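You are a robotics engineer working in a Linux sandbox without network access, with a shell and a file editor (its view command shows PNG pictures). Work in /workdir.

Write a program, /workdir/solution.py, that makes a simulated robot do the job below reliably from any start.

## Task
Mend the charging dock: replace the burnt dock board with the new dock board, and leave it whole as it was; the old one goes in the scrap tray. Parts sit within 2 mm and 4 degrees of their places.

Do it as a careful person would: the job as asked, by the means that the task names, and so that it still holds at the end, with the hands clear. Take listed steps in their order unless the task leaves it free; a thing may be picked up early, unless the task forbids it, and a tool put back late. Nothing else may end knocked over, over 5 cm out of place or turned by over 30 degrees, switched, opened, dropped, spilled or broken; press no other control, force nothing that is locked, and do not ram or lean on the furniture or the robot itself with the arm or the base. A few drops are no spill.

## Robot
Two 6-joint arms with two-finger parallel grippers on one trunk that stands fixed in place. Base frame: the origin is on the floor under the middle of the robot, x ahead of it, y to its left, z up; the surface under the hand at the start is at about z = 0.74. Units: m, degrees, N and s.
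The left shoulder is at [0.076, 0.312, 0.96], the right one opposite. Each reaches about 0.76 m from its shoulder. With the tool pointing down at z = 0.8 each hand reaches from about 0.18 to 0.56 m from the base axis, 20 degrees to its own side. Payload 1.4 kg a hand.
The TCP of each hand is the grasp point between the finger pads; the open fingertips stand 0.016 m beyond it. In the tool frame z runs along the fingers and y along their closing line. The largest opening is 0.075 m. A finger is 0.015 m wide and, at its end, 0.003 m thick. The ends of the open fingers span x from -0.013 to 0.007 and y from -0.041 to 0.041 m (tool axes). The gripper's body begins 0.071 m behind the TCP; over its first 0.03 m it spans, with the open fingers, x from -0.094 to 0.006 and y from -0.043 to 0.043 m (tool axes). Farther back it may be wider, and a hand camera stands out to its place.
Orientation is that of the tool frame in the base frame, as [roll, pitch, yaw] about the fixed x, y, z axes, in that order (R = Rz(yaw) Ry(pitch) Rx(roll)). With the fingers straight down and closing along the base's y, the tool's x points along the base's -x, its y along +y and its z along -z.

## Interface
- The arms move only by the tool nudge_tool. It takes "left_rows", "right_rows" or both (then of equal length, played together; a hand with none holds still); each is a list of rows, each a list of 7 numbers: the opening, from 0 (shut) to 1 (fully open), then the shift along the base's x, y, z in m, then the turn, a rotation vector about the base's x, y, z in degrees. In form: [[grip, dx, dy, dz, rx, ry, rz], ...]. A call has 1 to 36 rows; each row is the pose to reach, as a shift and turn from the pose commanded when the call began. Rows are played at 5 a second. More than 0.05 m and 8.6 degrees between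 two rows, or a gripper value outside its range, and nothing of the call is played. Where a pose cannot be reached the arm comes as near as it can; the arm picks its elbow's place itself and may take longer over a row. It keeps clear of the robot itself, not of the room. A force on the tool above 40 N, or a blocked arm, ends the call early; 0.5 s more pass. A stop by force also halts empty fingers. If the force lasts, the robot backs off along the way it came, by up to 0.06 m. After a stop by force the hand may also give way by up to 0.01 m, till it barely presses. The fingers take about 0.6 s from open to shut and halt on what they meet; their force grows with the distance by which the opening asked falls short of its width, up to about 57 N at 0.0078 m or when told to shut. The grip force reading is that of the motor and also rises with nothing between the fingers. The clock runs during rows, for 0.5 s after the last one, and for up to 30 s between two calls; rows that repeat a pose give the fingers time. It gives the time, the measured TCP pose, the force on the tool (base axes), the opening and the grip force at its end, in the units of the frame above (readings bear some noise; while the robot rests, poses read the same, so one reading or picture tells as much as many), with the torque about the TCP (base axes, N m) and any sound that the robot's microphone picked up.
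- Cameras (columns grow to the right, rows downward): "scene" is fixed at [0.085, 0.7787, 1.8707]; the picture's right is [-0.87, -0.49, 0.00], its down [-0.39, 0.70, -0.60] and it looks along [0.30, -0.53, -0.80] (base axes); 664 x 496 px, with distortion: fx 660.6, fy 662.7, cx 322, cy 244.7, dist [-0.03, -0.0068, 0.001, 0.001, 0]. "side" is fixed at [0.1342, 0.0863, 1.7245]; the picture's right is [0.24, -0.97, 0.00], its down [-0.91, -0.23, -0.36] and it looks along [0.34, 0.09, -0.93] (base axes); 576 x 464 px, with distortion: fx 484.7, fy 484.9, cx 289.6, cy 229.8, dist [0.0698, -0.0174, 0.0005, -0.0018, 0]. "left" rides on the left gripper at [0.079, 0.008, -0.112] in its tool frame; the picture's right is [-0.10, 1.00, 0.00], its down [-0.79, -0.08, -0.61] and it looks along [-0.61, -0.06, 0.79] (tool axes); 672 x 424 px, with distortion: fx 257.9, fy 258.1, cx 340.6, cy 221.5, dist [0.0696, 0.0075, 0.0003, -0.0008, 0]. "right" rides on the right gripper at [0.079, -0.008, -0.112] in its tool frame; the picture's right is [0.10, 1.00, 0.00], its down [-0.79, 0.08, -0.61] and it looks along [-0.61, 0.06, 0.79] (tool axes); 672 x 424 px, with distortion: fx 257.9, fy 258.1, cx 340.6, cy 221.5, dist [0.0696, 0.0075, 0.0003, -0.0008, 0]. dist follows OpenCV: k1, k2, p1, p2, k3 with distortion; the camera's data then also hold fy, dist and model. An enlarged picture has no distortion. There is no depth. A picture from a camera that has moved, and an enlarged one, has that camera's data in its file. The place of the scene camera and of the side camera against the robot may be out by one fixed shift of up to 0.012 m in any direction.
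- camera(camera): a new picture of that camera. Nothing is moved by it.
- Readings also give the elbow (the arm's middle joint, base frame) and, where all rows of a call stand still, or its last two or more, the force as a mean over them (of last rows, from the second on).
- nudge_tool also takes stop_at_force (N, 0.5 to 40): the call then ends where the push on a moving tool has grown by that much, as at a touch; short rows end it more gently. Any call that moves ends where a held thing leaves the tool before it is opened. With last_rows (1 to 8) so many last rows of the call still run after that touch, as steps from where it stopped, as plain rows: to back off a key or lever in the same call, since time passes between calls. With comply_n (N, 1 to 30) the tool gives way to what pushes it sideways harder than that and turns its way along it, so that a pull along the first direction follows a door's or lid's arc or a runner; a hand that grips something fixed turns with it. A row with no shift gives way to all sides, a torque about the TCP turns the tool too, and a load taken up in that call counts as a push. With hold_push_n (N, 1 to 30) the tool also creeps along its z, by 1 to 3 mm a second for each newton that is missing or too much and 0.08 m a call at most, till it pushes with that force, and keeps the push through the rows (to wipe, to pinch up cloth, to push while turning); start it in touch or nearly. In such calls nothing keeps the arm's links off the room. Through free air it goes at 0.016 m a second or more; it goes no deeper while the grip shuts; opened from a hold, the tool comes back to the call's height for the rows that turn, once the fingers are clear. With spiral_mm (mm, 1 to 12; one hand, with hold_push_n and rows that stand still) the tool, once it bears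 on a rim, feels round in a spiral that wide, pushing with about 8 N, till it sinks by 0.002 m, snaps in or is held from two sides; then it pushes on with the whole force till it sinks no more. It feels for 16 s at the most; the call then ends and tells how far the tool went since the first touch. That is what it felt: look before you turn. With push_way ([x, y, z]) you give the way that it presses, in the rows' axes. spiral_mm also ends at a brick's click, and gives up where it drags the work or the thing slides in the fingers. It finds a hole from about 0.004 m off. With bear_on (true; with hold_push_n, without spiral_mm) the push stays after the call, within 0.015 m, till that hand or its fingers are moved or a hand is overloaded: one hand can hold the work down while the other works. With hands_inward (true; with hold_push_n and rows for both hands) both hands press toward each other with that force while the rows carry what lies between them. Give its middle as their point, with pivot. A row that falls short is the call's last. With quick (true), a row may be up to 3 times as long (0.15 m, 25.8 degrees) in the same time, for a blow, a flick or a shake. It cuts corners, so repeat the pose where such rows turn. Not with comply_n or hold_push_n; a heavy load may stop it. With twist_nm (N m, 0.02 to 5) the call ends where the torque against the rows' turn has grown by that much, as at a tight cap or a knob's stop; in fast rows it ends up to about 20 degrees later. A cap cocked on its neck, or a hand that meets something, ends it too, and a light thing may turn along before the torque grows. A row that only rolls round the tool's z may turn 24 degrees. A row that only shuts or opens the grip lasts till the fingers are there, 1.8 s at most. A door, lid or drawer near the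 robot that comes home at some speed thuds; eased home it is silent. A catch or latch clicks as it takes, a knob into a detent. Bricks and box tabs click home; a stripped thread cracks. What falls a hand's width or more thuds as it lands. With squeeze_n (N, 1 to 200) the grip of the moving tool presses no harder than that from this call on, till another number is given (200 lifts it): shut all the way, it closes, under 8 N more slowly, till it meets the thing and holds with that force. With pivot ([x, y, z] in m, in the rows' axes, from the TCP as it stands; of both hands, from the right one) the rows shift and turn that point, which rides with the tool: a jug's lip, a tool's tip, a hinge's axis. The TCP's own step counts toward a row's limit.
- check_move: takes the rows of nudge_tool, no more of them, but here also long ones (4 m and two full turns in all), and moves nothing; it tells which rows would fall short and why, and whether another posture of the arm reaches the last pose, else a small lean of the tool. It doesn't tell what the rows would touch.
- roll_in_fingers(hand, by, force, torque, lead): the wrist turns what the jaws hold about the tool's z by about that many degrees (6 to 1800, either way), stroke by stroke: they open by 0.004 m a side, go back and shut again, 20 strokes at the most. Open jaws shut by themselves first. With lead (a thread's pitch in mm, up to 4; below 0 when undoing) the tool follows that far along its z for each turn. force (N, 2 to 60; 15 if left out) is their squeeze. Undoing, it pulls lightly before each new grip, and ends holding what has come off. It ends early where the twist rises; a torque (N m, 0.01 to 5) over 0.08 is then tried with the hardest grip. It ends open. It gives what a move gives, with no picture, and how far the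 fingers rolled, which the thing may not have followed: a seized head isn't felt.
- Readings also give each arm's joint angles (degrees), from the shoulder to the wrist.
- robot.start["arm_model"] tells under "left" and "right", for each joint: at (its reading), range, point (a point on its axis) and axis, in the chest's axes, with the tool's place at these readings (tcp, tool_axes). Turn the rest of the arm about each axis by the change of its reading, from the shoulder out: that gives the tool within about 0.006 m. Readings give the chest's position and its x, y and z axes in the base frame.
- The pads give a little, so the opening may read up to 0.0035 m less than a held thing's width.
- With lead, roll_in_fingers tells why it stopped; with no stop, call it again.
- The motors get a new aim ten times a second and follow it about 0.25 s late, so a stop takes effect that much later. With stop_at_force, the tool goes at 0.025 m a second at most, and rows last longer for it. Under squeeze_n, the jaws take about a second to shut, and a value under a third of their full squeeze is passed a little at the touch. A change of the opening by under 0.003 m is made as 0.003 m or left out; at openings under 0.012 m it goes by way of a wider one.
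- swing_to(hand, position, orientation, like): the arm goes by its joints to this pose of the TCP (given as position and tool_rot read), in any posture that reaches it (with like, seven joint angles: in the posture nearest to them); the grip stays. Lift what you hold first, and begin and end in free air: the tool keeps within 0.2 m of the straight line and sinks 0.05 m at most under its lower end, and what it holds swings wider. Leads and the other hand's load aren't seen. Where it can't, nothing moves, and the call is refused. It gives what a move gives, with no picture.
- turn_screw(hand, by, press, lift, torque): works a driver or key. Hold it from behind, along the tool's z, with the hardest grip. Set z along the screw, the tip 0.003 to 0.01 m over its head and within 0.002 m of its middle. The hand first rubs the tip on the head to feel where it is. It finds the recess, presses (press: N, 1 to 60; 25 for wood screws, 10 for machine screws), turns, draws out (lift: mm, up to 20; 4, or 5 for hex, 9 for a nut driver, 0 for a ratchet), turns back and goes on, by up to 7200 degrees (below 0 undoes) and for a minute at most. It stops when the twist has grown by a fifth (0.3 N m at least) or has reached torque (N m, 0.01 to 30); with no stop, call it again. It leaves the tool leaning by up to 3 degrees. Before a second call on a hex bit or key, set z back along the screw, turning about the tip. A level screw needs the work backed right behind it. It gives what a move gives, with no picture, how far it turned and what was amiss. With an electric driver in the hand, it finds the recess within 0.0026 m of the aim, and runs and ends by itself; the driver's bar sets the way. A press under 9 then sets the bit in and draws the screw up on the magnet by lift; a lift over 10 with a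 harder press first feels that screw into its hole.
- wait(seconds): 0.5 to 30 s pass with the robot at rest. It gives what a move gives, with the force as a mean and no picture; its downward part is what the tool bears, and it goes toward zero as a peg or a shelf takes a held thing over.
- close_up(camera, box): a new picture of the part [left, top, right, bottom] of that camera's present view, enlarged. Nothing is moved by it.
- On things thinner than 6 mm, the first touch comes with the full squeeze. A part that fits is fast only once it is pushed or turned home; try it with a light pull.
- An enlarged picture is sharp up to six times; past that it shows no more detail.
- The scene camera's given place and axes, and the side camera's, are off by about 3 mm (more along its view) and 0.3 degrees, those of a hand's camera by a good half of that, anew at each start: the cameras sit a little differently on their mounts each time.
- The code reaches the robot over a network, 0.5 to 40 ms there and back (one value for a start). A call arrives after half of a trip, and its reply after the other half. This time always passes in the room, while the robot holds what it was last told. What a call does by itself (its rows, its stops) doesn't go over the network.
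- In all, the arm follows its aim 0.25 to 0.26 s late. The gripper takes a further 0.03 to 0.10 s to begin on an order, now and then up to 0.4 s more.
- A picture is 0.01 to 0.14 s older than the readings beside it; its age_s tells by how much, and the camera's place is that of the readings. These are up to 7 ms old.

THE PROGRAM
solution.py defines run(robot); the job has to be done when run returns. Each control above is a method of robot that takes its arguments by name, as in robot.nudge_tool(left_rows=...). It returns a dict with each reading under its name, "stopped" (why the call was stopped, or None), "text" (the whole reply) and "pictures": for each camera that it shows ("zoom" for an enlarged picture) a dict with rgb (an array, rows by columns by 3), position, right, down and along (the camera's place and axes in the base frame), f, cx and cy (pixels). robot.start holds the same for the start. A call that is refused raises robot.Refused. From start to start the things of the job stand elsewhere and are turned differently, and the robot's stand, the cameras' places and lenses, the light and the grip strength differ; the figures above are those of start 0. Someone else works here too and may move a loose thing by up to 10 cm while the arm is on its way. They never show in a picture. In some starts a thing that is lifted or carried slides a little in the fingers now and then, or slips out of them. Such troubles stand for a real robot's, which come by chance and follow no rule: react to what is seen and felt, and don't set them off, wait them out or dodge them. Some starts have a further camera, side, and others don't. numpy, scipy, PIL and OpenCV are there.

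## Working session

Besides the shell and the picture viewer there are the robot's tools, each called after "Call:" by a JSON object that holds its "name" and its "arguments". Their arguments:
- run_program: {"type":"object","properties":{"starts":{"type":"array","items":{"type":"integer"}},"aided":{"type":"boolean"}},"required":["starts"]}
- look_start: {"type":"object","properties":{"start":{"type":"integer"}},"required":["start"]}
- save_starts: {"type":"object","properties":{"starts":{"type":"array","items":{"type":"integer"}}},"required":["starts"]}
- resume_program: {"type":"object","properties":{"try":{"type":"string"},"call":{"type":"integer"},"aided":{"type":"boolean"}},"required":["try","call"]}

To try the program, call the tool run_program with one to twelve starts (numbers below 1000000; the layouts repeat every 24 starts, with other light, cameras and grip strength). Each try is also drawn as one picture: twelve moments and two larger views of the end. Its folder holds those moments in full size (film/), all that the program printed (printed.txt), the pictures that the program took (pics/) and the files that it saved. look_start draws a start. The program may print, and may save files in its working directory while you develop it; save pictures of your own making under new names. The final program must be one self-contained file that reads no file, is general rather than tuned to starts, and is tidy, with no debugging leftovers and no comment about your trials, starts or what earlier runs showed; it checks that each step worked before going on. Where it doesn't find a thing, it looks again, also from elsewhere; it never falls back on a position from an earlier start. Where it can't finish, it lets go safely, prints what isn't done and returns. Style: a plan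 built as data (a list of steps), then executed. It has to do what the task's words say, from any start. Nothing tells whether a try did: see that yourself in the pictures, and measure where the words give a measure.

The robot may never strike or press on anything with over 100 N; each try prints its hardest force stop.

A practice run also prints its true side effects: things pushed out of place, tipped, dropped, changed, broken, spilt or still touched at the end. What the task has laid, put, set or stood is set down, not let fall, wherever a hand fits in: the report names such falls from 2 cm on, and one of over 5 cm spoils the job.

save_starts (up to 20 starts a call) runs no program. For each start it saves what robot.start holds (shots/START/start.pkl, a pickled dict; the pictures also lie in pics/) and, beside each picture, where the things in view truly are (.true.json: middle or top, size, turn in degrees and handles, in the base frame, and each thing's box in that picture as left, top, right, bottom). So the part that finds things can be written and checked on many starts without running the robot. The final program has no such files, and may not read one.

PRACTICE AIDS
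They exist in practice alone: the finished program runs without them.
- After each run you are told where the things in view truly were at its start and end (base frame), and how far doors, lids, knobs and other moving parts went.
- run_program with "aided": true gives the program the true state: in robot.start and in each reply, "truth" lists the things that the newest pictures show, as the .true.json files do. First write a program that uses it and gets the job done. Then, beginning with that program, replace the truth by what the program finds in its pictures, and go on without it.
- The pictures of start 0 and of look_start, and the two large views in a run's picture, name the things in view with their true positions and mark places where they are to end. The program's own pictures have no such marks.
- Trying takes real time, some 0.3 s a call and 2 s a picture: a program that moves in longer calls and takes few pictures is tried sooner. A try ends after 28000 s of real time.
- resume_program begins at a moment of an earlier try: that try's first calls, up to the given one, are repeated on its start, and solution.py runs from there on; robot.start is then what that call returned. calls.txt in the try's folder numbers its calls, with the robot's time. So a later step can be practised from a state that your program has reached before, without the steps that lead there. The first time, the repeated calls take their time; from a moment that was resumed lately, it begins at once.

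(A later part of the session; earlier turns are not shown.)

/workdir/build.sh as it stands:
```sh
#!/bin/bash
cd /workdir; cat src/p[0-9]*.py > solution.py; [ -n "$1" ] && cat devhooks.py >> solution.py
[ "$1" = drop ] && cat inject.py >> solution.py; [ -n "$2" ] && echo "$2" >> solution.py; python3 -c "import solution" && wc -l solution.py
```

Call:
{"name": "run_program", "arguments": {"starts": [240,241,242,243,244,245,246,247,248,249,250,251]}}

```text
start 240: the program ran to its end; ended at 457 s after 374 calls; force stops 0; side effects: none; picture: runs/034_start240/film.png
truly, at the start (base frame, m): dock base middle [0.545, 0.068, 0.75], turned -50.0 degrees; new dock board middle [0.423, 0.079, 0.754], turned 151.0 degrees; dock cover middle [0.545, 0.068, 0.781], turned -50.0 degrees; burnt dock board middle [0.545, 0.068, 0.759], turned -50.0 degrees; dock scrap top [0.525, -0.17, 0.744], turned -93.0 degrees; rubber stamp middle [0.325, 0.1, 0.779], turned -86.0 degrees; scrap tray middle [0.525, -0.17, 0.754], turned -93.0 degrees; board rest middle [0.505, 0.32, 0.747], turned -86.0 degrees
truly, at the end (base frame, m): dock base middle [0.546, 0.07, 0.75], turned -50.0 degrees; new dock board middle [0.546, 0.069, 0.759], turned -50.0 degrees; dock cover middle [0.546, 0.07, 0.781], turned -50.0 degrees; burnt dock board middle [0.529, -0.172, 0.758], turned 12.0 degrees; dock scrap top [0.525, -0.17, 0.744], turned -93.0 degrees; rubber stamp middle [0.325, 0.1, 0.779], turned -86.0 degrees; board rest middle [0.505, 0.32, 0.747], turned -86.0 degrees; scrap tray middle [0.525, -0.17, 0.754], turned -93.0 degrees
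The dock is mended, and the burnt board lies in the scrap tray.

start 241: the program ran to its end; ended at 464 s after 385 calls; force stops 0; side effects: none; picture: runs/034_start241/film.png
truly, at the start (base frame, m): dock base middle [0.527, 0.126, 0.75], turned -134.0 degrees; new dock board middle [0.464, 0.251, 0.754], turned 50.0 degrees; dock cover middle [0.527, 0.126, 0.781], turned -134.0 degrees; burnt dock board middle [0.527, 0.126, 0.759], turned -134.0 degrees; dock scrap top [0.525, -0.12, 0.744], turned -93.0 degrees; rubber stamp middle [0.325, 0.15, 0.779], turned -86.0 degrees; board rest middle [0.505, 0.37, 0.747], turned -86.0 degrees; scrap tray middle [0.525, -0.12, 0.754], turned -93.0 degrees
truly, at the end (base frame, m): dock base middle [0.523, 0.108, 0.75], turned -135.0 degrees; new dock board middle [0.523, 0.108, 0.759], turned -135.0 degrees; steel weight middle [0.523, 0.108, 0.755], turned -135.0 degrees; dock cover middle [0.523, 0.108, 0.781], turned -135.0 degrees; burnt dock board middle [0.525, -0.12, 0.758], turned 12.0 degrees; dock scrap top [0.525, -0.12, 0.744], turned -93.0 degrees; rubber stamp middle [0.325, 0.15, 0.779], turned -86.0 degrees; board rest middle [0.505, 0.37, 0.747], turned -86.0 degrees; scrap tray middle [0.525, -0.12, 0.754], turned -93.0 degrees
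The dock is mended, and the burnt board lies in the scrap tray.

start 242: the program ran to its end; ended at 432 s after 348 calls; force stops 0; side effects: none; picture: runs/034_start242/film.png
truly, at the start (base frame, m): dock base middle [0.48, 0.028, 0.75], turned -97.0 degrees; new dock board middle [0.529, 0.163, 0.754], turned 31.0 degrees; dock cover middle [0.48, 0.028, 0.781], turned -97.0 degrees; burnt dock board middle [0.48, 0.028, 0.759], turned -97.0 degrees; dock scrap top [0.525, -0.22, 0.744], turned -93.0 degrees; rubber stamp middle [0.325, 0.05, 0.779], turned -86.0 degrees; board rest middle [0.505, 0.27, 0.747], turned -86.0 degrees; scrap tray middle [0.525, -0.22, 0.754], turned -93.0 degrees; leaflet middle [0.727, 0.097, 0.873], turned -83.0 degrees
truly, at the end (base frame, m): dock base middle [0.486, 0.036, 0.75], turned -96.0 degrees; new dock board middle [0.487, 0.036, 0.759], turned -96.0 degrees; dock cover middle [0.486, 0.036, 0.781], turned -96.0 degrees; burnt dock board middle [0.528, -0.213, 0.758], turned 117.0 degrees; dock scrap top [0.525, -0.22, 0.744], turned -93.0 degrees; board rest middle [0.505, 0.27, 0.747], turned -86.0 degrees; scrap tray middle [0.525, -0.22, 0.754], turned -93.0 degrees; rubber stamp middle [0.325, 0.05, 0.779], turned -86.0 degrees
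The dock is mended, and the burnt board lies in the scrap tray.

start 243: the program ran to its end; ended at 556 s after 452 calls; force stops 0; side effects: none; picture: runs/034_start243/film.png
truly, at the start (base frame, m): dock base middle [0.507, 0.104, 0.75], turned -67.0 degrees; new dock board middle [0.698, 0.304, 0.76], turned -25.0 degrees; dock cover middle [0.507, 0.104, 0.781], turned -67.0 degrees; burnt dock board middle [0.507, 0.104, 0.759], turned -67.0 degrees; dock scrap top [0.656, 0.066, 0.744], turned 130.0 degrees; rubber stamp middle [0.425, 0.1, 0.779], turned -86.0 degrees; board rest middle [0.657, 0.278, 0.747], turned -109.0 degrees; scrap tray middle [0.656, 0.066, 0.754], turned 130.0 degrees
truly, at the end (base frame, m): dock base middle [0.509, 0.099, 0.75], turned -66.0 degrees; new dock board middle [0.509, 0.099, 0.759], turned -66.0 degrees; steel weight middle [0.509, 0.099, 0.755], turned -66.0 degrees; dock cover middle [0.509, 0.099, 0.781], turned -66.0 degrees; burnt dock board middle [0.661, 0.064, 0.758], turned -110.0 degrees; dock scrap top [0.656, 0.066, 0.744], turned 130.0 degrees; rubber stamp middle [0.425, 0.1, 0.779], turned -86.0 degrees
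While trying to seat the cover: the cover is not in its seat
The dock is mended, and the burnt board lies in the scrap tray.

start 244: the program ran to its end; ended at 441 s after 376 calls; force stops 0; side effects: none; picture: runs/034_start244/film.png
truly, at the start (base frame, m): dock base middle [0.427, 0.087, 0.75], turned -102.0 degrees; new dock board middle [0.549, 0.156, 0.754], turned -76.0 degrees; dock cover middle [0.427, 0.087, 0.781], turned -102.0 degrees; burnt dock board middle [0.427, 0.087, 0.759], turned -102.0 degrees; dock scrap top [0.525, -0.12, 0.744], turned -93.0 degrees; rubber stamp middle [0.325, 0.15, 0.779], turned -86.0 degrees; board rest middle [0.505, 0.37, 0.747], turned -86.0 degrees; scrap tray middle [0.525, -0.12, 0.754], turned -93.0 degrees
truly, at the end (base frame, m): dock base middle [0.421, 0.075, 0.75], turned -102.0 degrees; new dock board middle [0.422, 0.075, 0.759], turned -102.0 degrees; dock cover middle [0.421, 0.075, 0.781], turned -102.0 degrees; burnt dock board middle [0.528, -0.122, 0.758], turned -78.0 degrees; dock scrap top [0.525, -0.12, 0.744], turned -93.0 degrees; rubber stamp middle [0.325, 0.15, 0.779], turned -86.0 degrees; board rest middle [0.505, 0.37, 0.747], turned -86.0 degrees; scrap tray middle [0.525, -0.12, 0.754], turned -93.0 degrees
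The dock is mended, and the burnt board lies in the scrap tray.

start 245: the program ran to its end; ended at 466 s after 384 calls; force stops 0; side effects: none; picture: runs/034_start245/film.png
truly, at the start (base frame, m): dock base middle [0.568, 0.129, 0.75], turned -114.0 degrees; new dock board middle [0.52, 0.42, 0.758], turned -95.0 degrees; dock cover middle [0.568, 0.129, 0.781], turned -114.0 degrees; burnt dock board middle [0.568, 0.129, 0.759], turned -114.0 degrees; dock scrap top [0.525, -0.17, 0.744], turned -93.0 degrees; rubber stamp middle [0.325, 0.1, 0.779], turned -86.0 degrees; board rest middle [0.546, 0.348, 0.747], turned -111.0 degrees; scrap tray middle [0.525, -0.17, 0.754], turned -93.0 degrees
truly, at the end (base frame, m): dock base middle [0.571, 0.141, 0.75], turned -114.0 degrees; new dock board middle [0.571, 0.141, 0.759], turned -114.0 degrees; steel weight middle [0.571, 0.141, 0.755], turned -113.0 degrees; dock cover middle [0.571, 0.141, 0.781], turned -114.0 degrees; burnt dock board middle [0.528, -0.167, 0.758], turned -63.0 degrees; dock scrap top [0.525, -0.17, 0.744], turned -93.0 degrees; rubber stamp middle [0.325, 0.1, 0.779], turned -86.0 degrees; board rest middle [0.546, 0.348, 0.747], turned -111.0 degrees; scrap tray middle [0.525, -0.17, 0.754], turned -93.0 degrees
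The dock is mended, and the burnt board lies in the scrap tray.

start 246: the program ran to its end; ended at 531 s after 425 calls; force stops 0; side effects: none; picture: runs/034_start246/film.png
truly, at the start (base frame, m): dock base middle [0.518, 0.109, 0.75], turned -119.0 degrees; new dock board middle [0.634, 0.346, 0.754], turned 30.0 degrees; dock cover middle [0.518, 0.109, 0.781], turned -119.0 degrees; burnt dock board middle [0.518, 0.109, 0.759], turned -119.0 degrees; dock scrap top [0.575, -0.17, 0.744], turned -93.0 degrees; rubber stamp middle [0.375, 0.1, 0.779], turned -86.0 degrees; scrap tray middle [0.575, -0.17, 0.754], turned -93.0 degrees; board rest middle [0.555, 0.32, 0.747], turned -86.0 degrees
truly, at the end (base frame, m): dock base middle [0.52, 0.11, 0.75], turned -119.0 degrees; new dock board middle [0.52, 0.11, 0.759], turned -119.0 degrees; steel weight middle [0.52, 0.11, 0.755], turned -119.0 degrees; dock cover middle [0.52, 0.11, 0.781], turned -119.0 degrees; burnt dock board middle [0.575, -0.17, 0.758], turned -108.0 degrees; dock scrap top [0.575, -0.17, 0.744], turned -93.0 degrees; rubber stamp middle [0.375, 0.1, 0.779], turned -86.0 degrees; board rest middle [0.555, 0.32, 0.747], turned -86.0 degrees; scrap tray middle [0.575, -0.17, 0.754], turned -93.0 degrees
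While trying to set the cover aside: a move was stopped (stopped in row 12 (left hand): the held thing left the tool; the commanded pose is now the measured one)
While trying to seat the weight: the weight is not seen where it should be
The dock is mended, and the burnt board lies in the scrap tray.

start 247: the program ran to its end; ended at 487 s after 413 calls; force stops 0; side effects: none; picture: runs/034_start247/film.png
truly, at the start (base frame, m): dock base middle [0.536, 0.18, 0.75], turned -55.0 degrees; new dock board middle [0.693, 0.332, 0.758], turned 83.0 degrees; dock cover middle [0.536, 0.18, 0.781], turned -55.0 degrees; burnt dock board middle [0.536, 0.18, 0.759], turned -55.0 degrees; dock scrap top [0.575, -0.17, 0.744], turned -93.0 degrees; rubber stamp middle [0.375, 0.1, 0.779], turned -86.0 degrees; scrap tray middle [0.575, -0.17, 0.754], turned -93.0 degrees; board rest middle [0.655, 0.273, 0.747], turned -96.0 degrees
truly, at the end (base frame, m): dock base middle [0.538, 0.191, 0.75], turned -56.0 degrees; new dock board middle [0.538, 0.191, 0.759], turned -56.0 degrees; steel weight middle [0.537, 0.191, 0.755], turned -56.0 degrees; dock cover middle [0.538, 0.191, 0.781], turned -56.0 degrees; burnt dock board middle [0.58, -0.169, 0.758], turned -63.0 degrees; dock scrap top [0.575, -0.17, 0.744], turned -93.0 degrees; rubber stamp middle [0.375, 0.1, 0.779], turned -86.0 degrees; scrap tray middle [0.575, -0.17, 0.754], turned -93.0 degrees
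The dock is mended, and the burnt board lies in the scrap tray.

start 248: the program ran to its end; ended at 414 s after 332 calls; force stops 0; side effects: none; picture: runs/034_start248/film.png
truly, at the start (base frame, m): dock base middle [0.52, 0.031, 0.75], turned -97.0 degrees; new dock board middle [0.584, 0.204, 0.754], turned -175.0 degrees; dock cover middle [0.52, 0.031, 0.781], turned -97.0 degrees; burnt dock board middle [0.52, 0.031, 0.759], turned -97.0 degrees; dock scrap top [0.575, -0.17, 0.744], turned -93.0 degrees; rubber stamp middle [0.375, 0.1, 0.779], turned -86.0 degrees; scrap tray middle [0.575, -0.17, 0.754], turned -93.0 degrees; board rest middle [0.555, 0.32, 0.747], turned -86.0 degrees
truly, at the end (base frame, m): dock base middle [0.518, 0.024, 0.75], turned -99.0 degrees; new dock board middle [0.518, 0.024, 0.759], turned -99.0 degrees; dock cover middle [0.518, 0.024, 0.781], turned -99.0 degrees; burnt dock board middle [0.572, -0.169, 0.758], turned -4.0 degrees; dock scrap top [0.575, -0.17, 0.744], turned -93.0 degrees; rubber stamp middle [0.375, 0.1, 0.779], turned -86.0 degrees; board rest middle [0.555, 0.32, 0.747], turned -86.0 degrees; scrap tray middle [0.575, -0.17, 0.754], turned -93.0 degrees
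The dock is mended, and the burnt board lies in the scrap tray.

start 249: the program ran to its end; ended at 494 s after 415 calls; force stops 0; side effects: none; picture: runs/034_start249/film.png
truly, at the start (base frame, m): dock base middle [0.567, 0.19, 0.75], turned -80.0 degrees; new dock board middle [0.502, 0.389, 0.759], turned 150.0 degrees; dock cover middle [0.567, 0.19, 0.781], turned -80.0 degrees; burnt dock board middle [0.567, 0.19, 0.759], turned -80.0 degrees; dock scrap top [0.525, -0.12, 0.744], turned -93.0 degrees; rubber stamp middle [0.325, 0.15, 0.779], turned -86.0 degrees; board rest middle [0.491, 0.337, 0.747], turned -114.0 degrees; scrap tray middle [0.525, -0.12, 0.754], turned -93.0 degrees
truly, at the end (base frame, m): dock base middle [0.551, 0.205, 0.75], turned -80.0 degrees; new dock board middle [0.55, 0.205, 0.759], turned -80.0 degrees; dock cover middle [0.551, 0.205, 0.781], turned -80.0 degrees; burnt dock board middle [0.528, -0.117, 0.758], turned 117.0 degrees; dock scrap top [0.525, -0.12, 0.744], turned -93.0 degrees; rubber stamp middle [0.325, 0.15, 0.779], turned -86.0 degrees; board rest middle [0.491, 0.337, 0.747], turned -114.0 degrees; scrap tray middle [0.525, -0.12, 0.754], turned -93.0 degrees
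While trying to seat the weight: a move was stopped (stopped in row 3 (left hand): the held thing left the tool; the commanded pose is now the measured one)
While trying to seat the weight: a move was stopped (stopped in row 5 (left hand): the held thing left the tool; the commanded pose is now the measured one)
The dock is mended, and the burnt board lies in the scrap tray.

start 250: the program ran to its end; ended at 469 s after 399 calls; force stops 0; side effects: none; picture: runs/034_start250/film.png
truly, at the start (base frame, m): dock base middle [0.443, 0.128, 0.75], turned -93.0 degrees; new dock board middle [0.601, 0.258, 0.754], turned 16.0 degrees; dock cover middle [0.443, 0.128, 0.781], turned -93.0 degrees; burnt dock board middle [0.443, 0.128, 0.759], turned -93.0 degrees; dock scrap top [0.525, -0.17, 0.744], turned -93.0 degrees; rubber stamp middle [0.325, 0.1, 0.779], turned -86.0 degrees; board rest middle [0.505, 0.32, 0.747], turned -86.0 degrees; scrap tray middle [0.525, -0.17, 0.754], turned -93.0 degrees
truly, at the end (base frame, m): dock base middle [0.447, 0.132, 0.75], turned -93.0 degrees; new dock board middle [0.448, 0.133, 0.759], turned -92.0 degrees; dock cover middle [0.447, 0.132, 0.781], turned -93.0 degrees; burnt dock board middle [0.525, -0.175, 0.758], turned -167.0 degrees; dock scrap top [0.525, -0.17, 0.744], turned -93.0 degrees; rubber stamp middle [0.325, 0.1, 0.779], turned -86.0 degrees; board rest middle [0.505, 0.32, 0.747], turned -86.0 degrees; scrap tray middle [0.525, -0.17, 0.754], turned -93.0 degrees
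The dock is mended, and the burnt board lies in the scrap tray.

start 251: the program ran to its end; ended at 419 s after 342 calls; force stops 1, the hardest at 40 N; side effects: none; picture: runs/034_start251/film.png
truly, at the start (base frame, m): dock base middle [0.431, 0.141, 0.75], turned -69.0 degrees; new dock board middle [0.564, 0.145, 0.754], turned 123.0 degrees; dock cover middle [0.431, 0.141, 0.781], turned -69.0 degrees; burnt dock board middle [0.431, 0.141, 0.759], turned -69.0 degrees; dock scrap top [0.525, -0.22, 0.744], turned -93.0 degrees; rubber stamp middle [0.325, 0.05, 0.779], turned -86.0 degrees; board rest middle [0.505, 0.27, 0.747], turned -86.0 degrees; scrap tray middle [0.525, -0.22, 0.754], turned -93.0 degrees
truly, at the end (base frame, m): dock base middle [0.431, 0.143, 0.75], turned -69.0 degrees; new dock board middle [0.431, 0.144, 0.759], turned -69.0 degrees; steel weight middle [0.431, 0.144, 0.755], turned -69.0 degrees; dock cover middle [0.431, 0.143, 0.781], turned -69.0 degrees; burnt dock board middle [0.524, -0.223, 0.758], turned -93.0 degrees; dock scrap top [0.525, -0.22, 0.744], turned -93.0 degrees; rubber stamp middle [0.325, 0.05, 0.779], turned -86.0 degrees; board rest middle [0.505, 0.27, 0.747], turned -86.0 degrees; scrap tray middle [0.525, -0.22, 0.754], turned -93.0 degrees
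While trying to seat the weight: a move was stopped (stopped in row 2 (left hand): the held thing left the tool; the commanded pose is now the measured one)
The dock is mended, and the burnt board lies in the scrap tray.
```

```bash
cd /workdir && head -5 runs/034_start251/calls.txt | cut -c1-250; for s in $(seq 240 251); do echo "$s: $(grep -ciE 'snap' runs/034_start$s/calls.txt) snap, $(grep -ciE 'pop' runs/034_start$s/calls.txt) pop, $(grep -ciE 'thud' runs/034_start$s/calls.txt) thud, $(grep -ciE 'stopped' runs/034_start$s/calls.txt) stopped"; done; grep -niE "stop" runs/034_start251/calls.txt | cut -c1-300; ls runs/034_start251 runs/034_start251/film
```

```text
1 0.1 s camera
2 0.2 s camera
3 0.5 s close_up
4 1.2 s close_up
5 1.7 s close_up
240: 0 snap, 0 pop, 0 thud, 0 stopped
241: 0 snap, 0 pop, 0 thud, 0 stopped
242: 0 snap, 0 pop, 0 thud, 0 stopped
243: 0 snap, 0 pop, 0 thud, 0 stopped
244: 0 snap, 0 pop, 0 thud, 0 stopped
245: 0 snap, 0 pop, 0 thud, 0 stopped
246: 0 snap, 0 pop, 0 thud, 0 stopped
247: 0 snap, 0 pop, 0 thud, 0 stopped
248: 0 snap, 0 pop, 0 thud, 0 stopped
249: 0 snap, 0 pop, 0 thud, 0 stopped
250: 0 snap, 0 pop, 0 thud, 0 stopped
251: 0 snap, 0 pop, 0 thud, 0 stopped
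runs/034_start251:
calls.txt
film
film.png
pics
printed.txt
solution.py

runs/034_start251/film:
00_0s.png
01_30s.png
02_45s.png
03_82s.png
04_113s.png
05_145s.png
06_166s.png
07_227s.png
08_272s.png
09_343s.png
10_381s.png
11_419s.png
```

View /workdir/runs/034_start249/film.png

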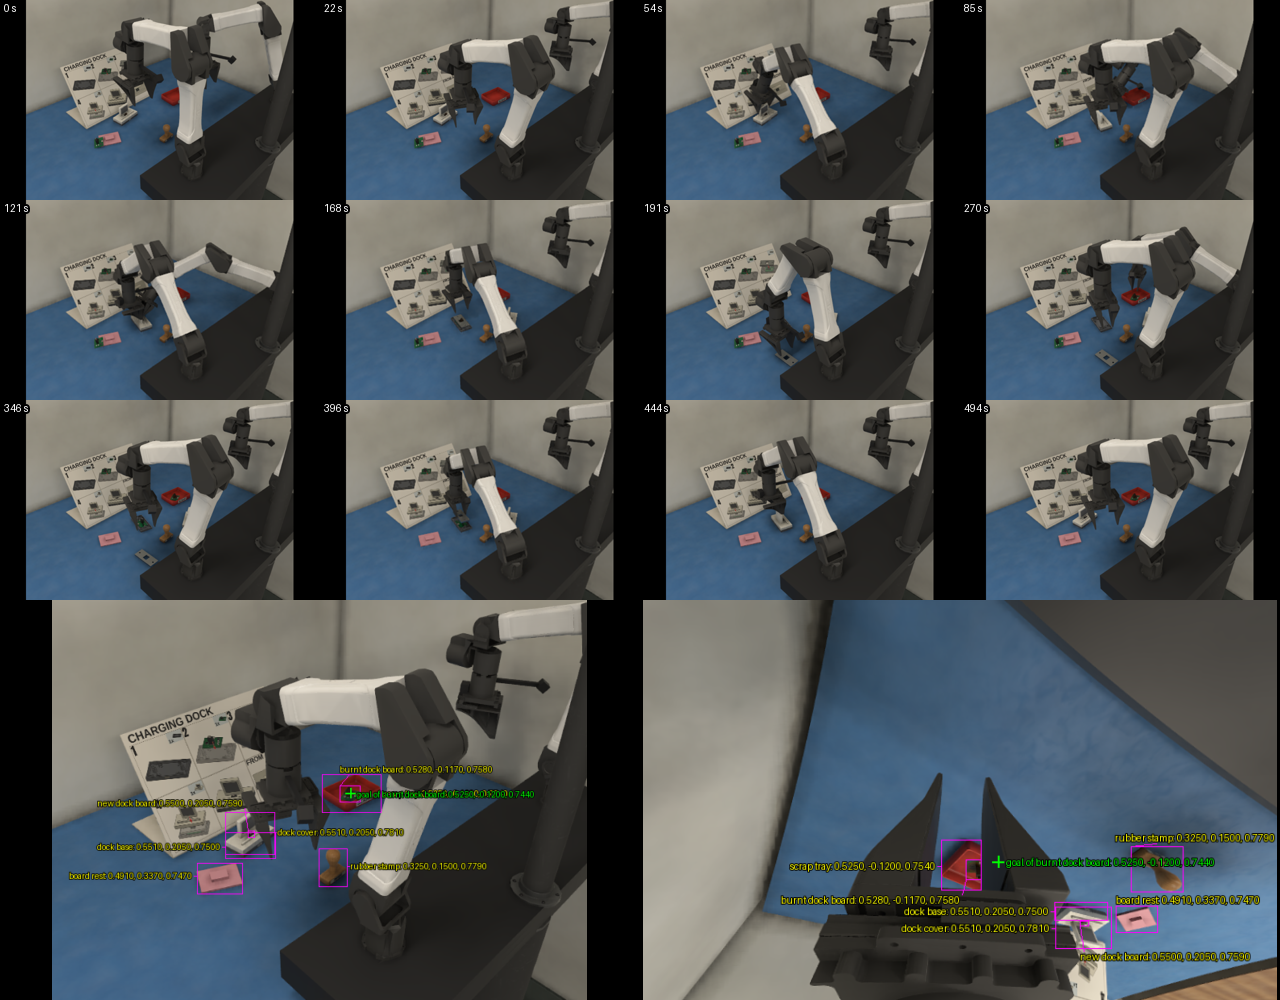

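```bash
cd /workdir && cat > t32.py <<'E'
import sys,glob,cv2,numpy as np,json
rows=[]
for d in sys.argv[2:]:
    fs=sorted(glob.glob(f'runs/{d}/pics/*_zoom.png'))
    sel=[fs[i] for i in eval(sys.argv[1])]
    ims=[]
    for f in sel:
        im=cv2.resize(cv2.imread(f),(288,182),interpolation=cv2.INTER_AREA); cv2.putText(im,d[-3:]+' '+f.split('/')[-1][:3],(3,14),0,.5,(0,255,255),1); ims.append(im)
    rows.append(np.hstack(ims))
cv2.imwrite('v/m.png',np.vstack(rows))
E
python3 t32.py "[-31,-29,-26,-23,-21,-19]" 034_start240 034_start242 034_start244 034_start248 034_start249 034_start250
```

```text
(no output)
```

View /workdir/v/m.png

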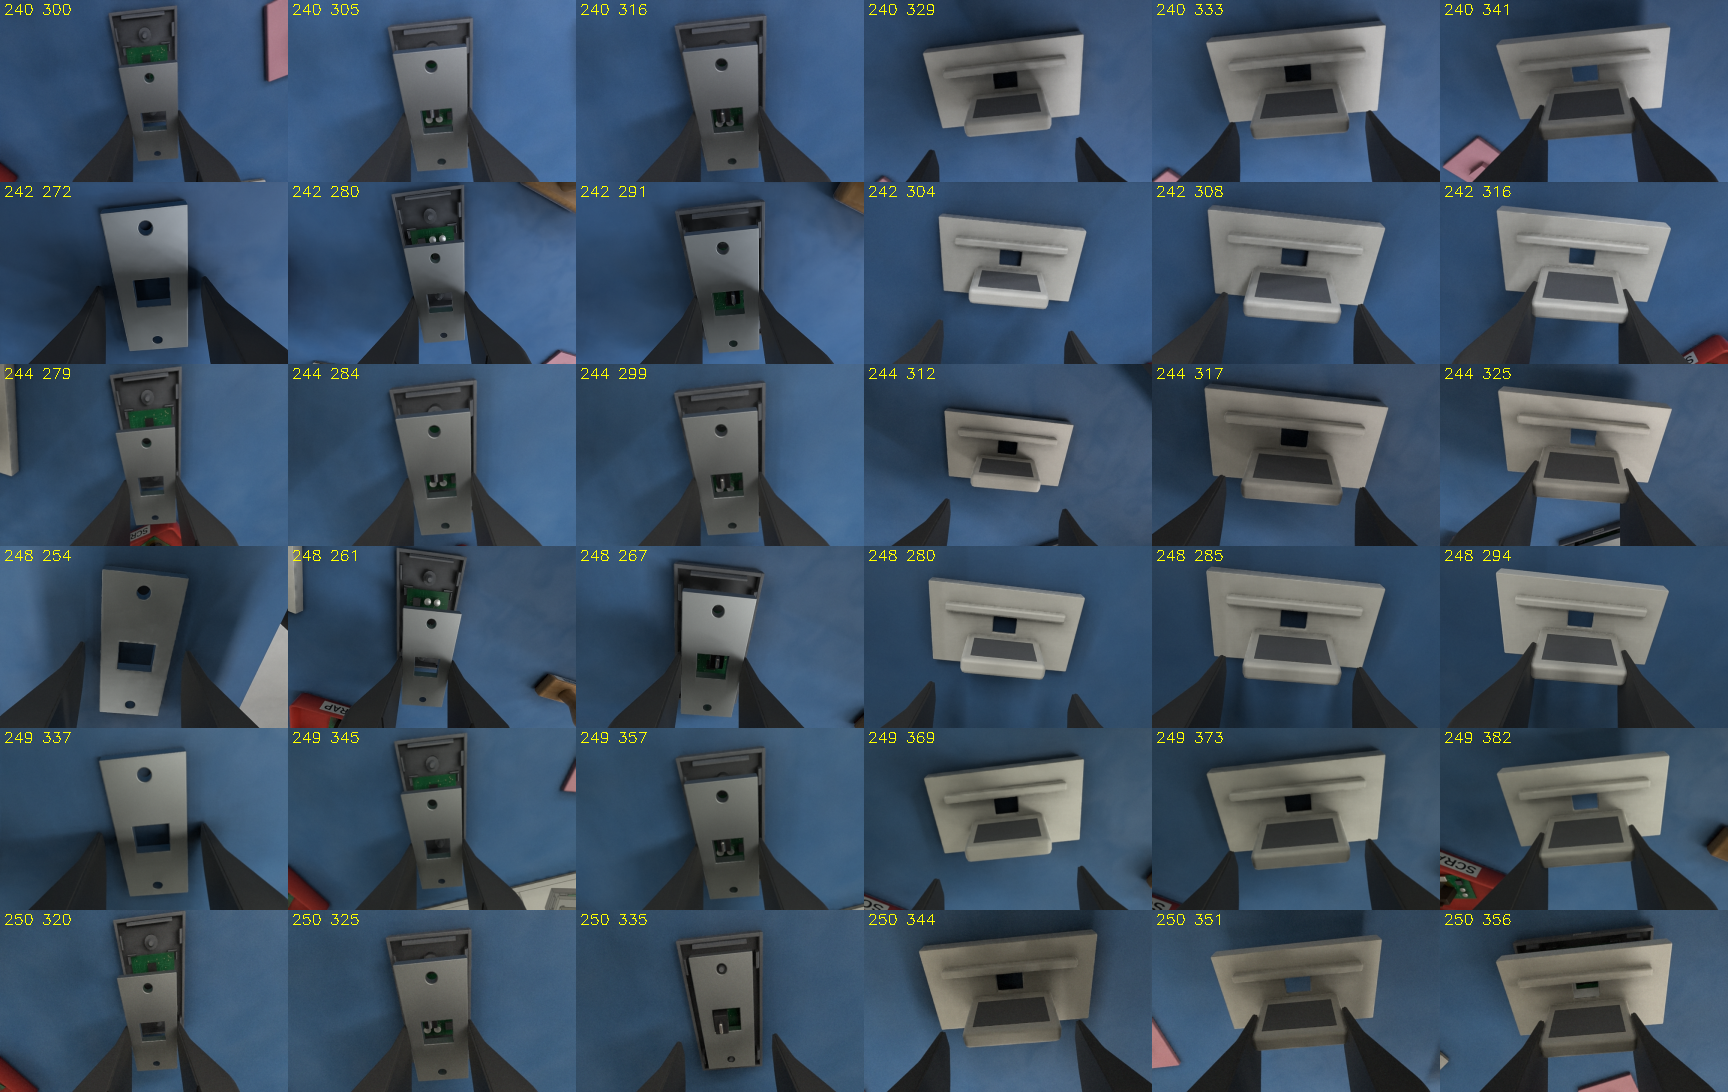

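```bash
cd /workdir && python3 - <<'E'
import cv2,numpy as np,glob
def tile(f,t):
    im=cv2.resize(cv2.imread(f),(288,182),interpolation=cv2.INTER_AREA); cv2.putText(im,t,(3,14),0,.5,(0,255,255),1); return im
ims=[]
for s,i in ((240,-24),(242,-24),(244,-24),(248,-24),(249,-24),(250,-26)):
    f=sorted(glob.glob(f'runs/034_start{s}/pics/*_zoom.png'))[i]; ims.append(tile(f,f'{s} '+f.split('/')[-1][:3]))
fs=sorted(glob.glob('runs/034_start251/pics/*_zoom.png'))[-44:-20]
ims+=[tile(f,'251 '+f.split('/')[-1][:3]) for f in fs]
cv2.imwrite('v/m.png',np.vstack([np.hstack(ims[i:i+6]) for i in range(0,30,6)]))
E
grep -n wait runs/034_start251/calls.txt
```

```text
262:262 340.1 s wait
```

View /workdir/v/m.png

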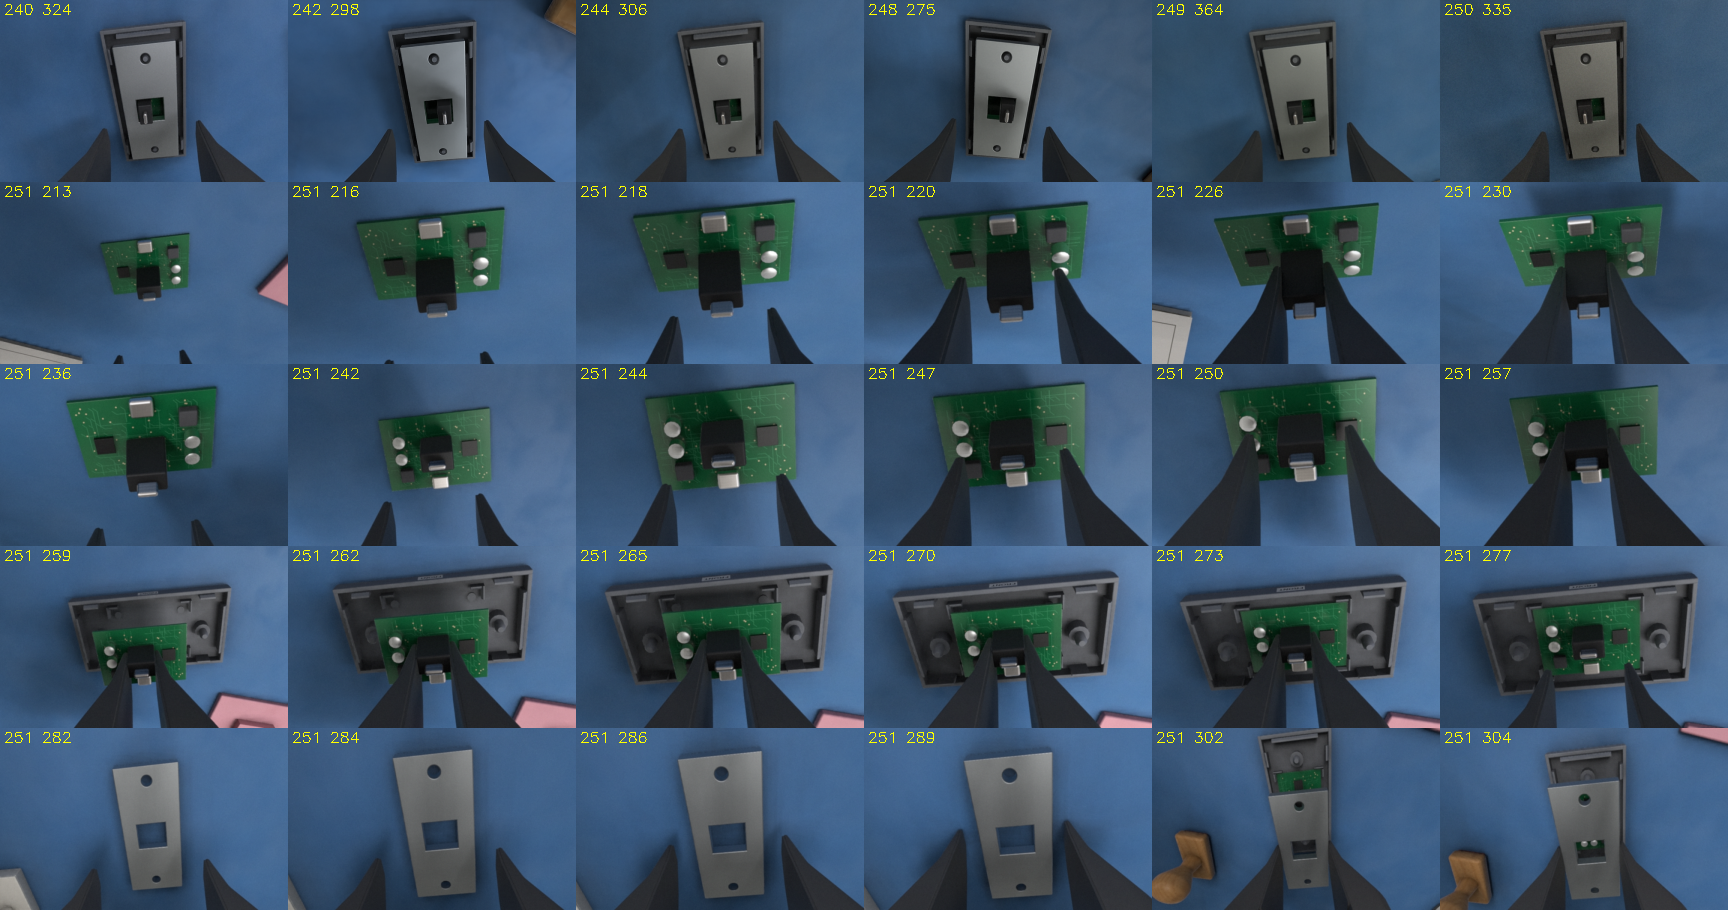

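```bash
cd /workdir && sed -n 248,272p runs/034_start251/calls.txt; cat > solution.py <<'E'
def run(robot):
    print(robot.start.get('text'))
E
```

```text
248 324.0 s camera
249 325.9 s nudge_tool
250 330.9 s nudge_tool
251 330.9 s close_up
252 332.6 s nudge_tool
253 332.6 s close_up
254 334.0 s nudge_tool
255 334.0 s close_up
256 335.3 s nudge_tool
257 336.0 s nudge_tool
258 336.1 s close_up
259 337.0 s nudge_tool
260 337.8 s nudge_tool
261 338.6 s nudge_tool
262 340.1 s wait
263 341.9 s nudge_tool
264 342.6 s nudge_tool
265 342.6 s camera
266 342.6 s camera
267 343.1 s camera
268 343.1 s camera
269 347.6 s nudge_tool
270 347.6 s close_up
271 349.6 s nudge_tool
272 349.6 s close_up
```

Call:
{"name": "resume_program", "arguments": {"try": "034_start251", "call": 260}}

```text
start 251: the program ran to its end; ended at 338 s after 0 calls; force stops 1, the hardest at 40 N; side effects: dock weight is still touched; picture: runs/035_start251/film.png
truly, at the start (base frame, m): dock base middle [0.431, 0.141, 0.75], turned -69.0 degrees; new dock board middle [0.564, 0.145, 0.754], turned 123.0 degrees; dock cover middle [0.431, 0.141, 0.781], turned -69.0 degrees; burnt dock board middle [0.431, 0.141, 0.759], turned -69.0 degrees; dock scrap top [0.525, -0.22, 0.744], turned -93.0 degrees; rubber stamp middle [0.325, 0.05, 0.779], turned -86.0 degrees; board rest middle [0.505, 0.27, 0.747], turned -86.0 degrees; scrap tray middle [0.525, -0.22, 0.754], turned -93.0 degrees
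truly, at the end (base frame, m): dock base middle [0.431, 0.143, 0.75], turned -69.0 degrees; new dock board middle [0.431, 0.143, 0.759], turned -69.0 degrees; steel weight middle [0.332, 0.363, 0.744], turned -60.0 degrees; dock cover middle [0.248, 0.226, 0.771], turned -60.0 degrees; burnt dock board middle [0.524, -0.223, 0.758], turned -93.0 degrees; dock scrap top [0.525, -0.22, 0.744], turned -93.0 degrees; board rest middle [0.505, 0.27, 0.747], turned -86.0 degrees; rubber stamp middle [0.325, 0.05, 0.779], turned -86.0 degrees; scrap tray middle [0.525, -0.22, 0.754], turned -93.0 degrees
clock: 337.8
left_position: [0.3334, 0.3596, 0.7548]
left_tool_rot: [-177.3, 1.9, 119.2]
left_wrist_force: [0.7, 0.2, 0.4]
left_mean force: [0.4, 0.16, 0.82]
left_ft_torque: [0.08, 0.04, 0.02]
left_grip_width: 0.0418
left_grasp_force: 52.9
left_joint angles: [-5.7, 28.2, 0.0, 126.8, 26.8, 87.2, -66.5]
left_elbow: [0.204, 0.3139, 1.193]
right_position: [0.226, -0.3309, 0.9831]
right_tool_rot: [177.9, -5.3, -155.1]
right_wrist_force: [-0.2, -0.8, 1.2]
right_mean force: [0.13, -0.25, 0.03]
right_ft_torque: [0.0, -0.01, 0.01]
right_grip_width: 0.0263
right_grasp_force: 0.0
right_joint angles: [-3.0, -9.3, 0.0, 113.6, 81.3, 90.6, -27.7]
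right_elbow: [0.0368, -0.2989, 1.221]
left joints allow a turn about the tool's z of: [50.0, -200.0]
chest position: [0.0001, 0.0001, 0.96]
chest axes: [[1.0, 0.0, 0.0], [0.0, 1.0, 0.0], [0.0, 0.0, 1.0]]
stops so far: 1, the hardest at 40 N
stopped in row 1 (left hand): the force on the tool passed its limit at 40 N (the readings are from after the stop); the commanded pose is now the measured one
```

Call:
{"name": "resume_program", "arguments": {"try": "034_start251", "call": 261}}

```text
start 251: the program ran to its end; ended at 339 s after 0 calls; force stops 1, the hardest at 40 N; side effects: dock weight is still touched; picture: runs/036_start251/film.png
truly, at the start (base frame, m): dock base middle [0.431, 0.141, 0.75], turned -69.0 degrees; new dock board middle [0.564, 0.145, 0.754], turned 123.0 degrees; dock cover middle [0.431, 0.141, 0.781], turned -69.0 degrees; burnt dock board middle [0.431, 0.141, 0.759], turned -69.0 degrees; dock scrap top [0.525, -0.22, 0.744], turned -93.0 degrees; rubber stamp middle [0.325, 0.05, 0.779], turned -86.0 degrees; board rest middle [0.505, 0.27, 0.747], turned -86.0 degrees; scrap tray middle [0.525, -0.22, 0.754], turned -93.0 degrees
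truly, at the end (base frame, m): dock base middle [0.431, 0.143, 0.75], turned -69.0 degrees; new dock board middle [0.431, 0.143, 0.759], turned -69.0 degrees; steel weight middle [0.329, 0.362, 0.745], turned -60.0 degrees; dock cover middle [0.248, 0.226, 0.771], turned -60.0 degrees; burnt dock board middle [0.524, -0.223, 0.758], turned -93.0 degrees; dock scrap top [0.525, -0.22, 0.744], turned -93.0 degrees; board rest middle [0.505, 0.27, 0.747], turned -86.0 degrees; rubber stamp middle [0.325, 0.05, 0.779], turned -86.0 degrees; scrap tray middle [0.525, -0.22, 0.754], turned -93.0 degrees
clock: 338.6
left_position: [0.331, 0.3607, 0.7556]
left_tool_rot: [-176.9, 1.6, 119.6]
left_wrist_force: [0.9, 0.0, 0.4]
left_ft_torque: [0.02, 0.06, -0.01]
left_grip_width: 0.0418
left_grasp_force: 53.6
left_joint angles: [-5.9, 28.1, 0.0, 126.7, 27.4, 87.2, -66.5]
left_elbow: [0.2029, 0.3151, 1.193]
right_position: [0.2259, -0.331, 0.983]
right_tool_rot: [177.9, -5.3, -155.1]
right_wrist_force: [-0.1, 0.8, 0.1]
right_ft_torque: [-0.01, -0.03, 0.05]
right_grip_width: 0.0263
right_grasp_force: 0.0
right_joint angles: [-3.0, -9.3, 0.0, 113.6, 81.3, 90.6, -27.7]
right_elbow: [0.0369, -0.299, 1.221]
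left joints allow a turn about the tool's z of: [50.0, -200.0]
chest position: [0.0001, 0.0001, 0.96]
chest axes: [[1.0, 0.0, 0.0], [0.0, 1.0, 0.0], [0.0, 0.0, 1.0]]
stops so far: 1, the hardest at 40 N
stopped in row 2 (left hand): the held thing left the tool; the commanded pose is now the measured one
```

```bash
cd /workdir && ./build.sh && md5sum solution.py
```

```text
2151 solution.py
7ec0a0cbeeeb03df43fe968e6b4de9f4  solution.py
```

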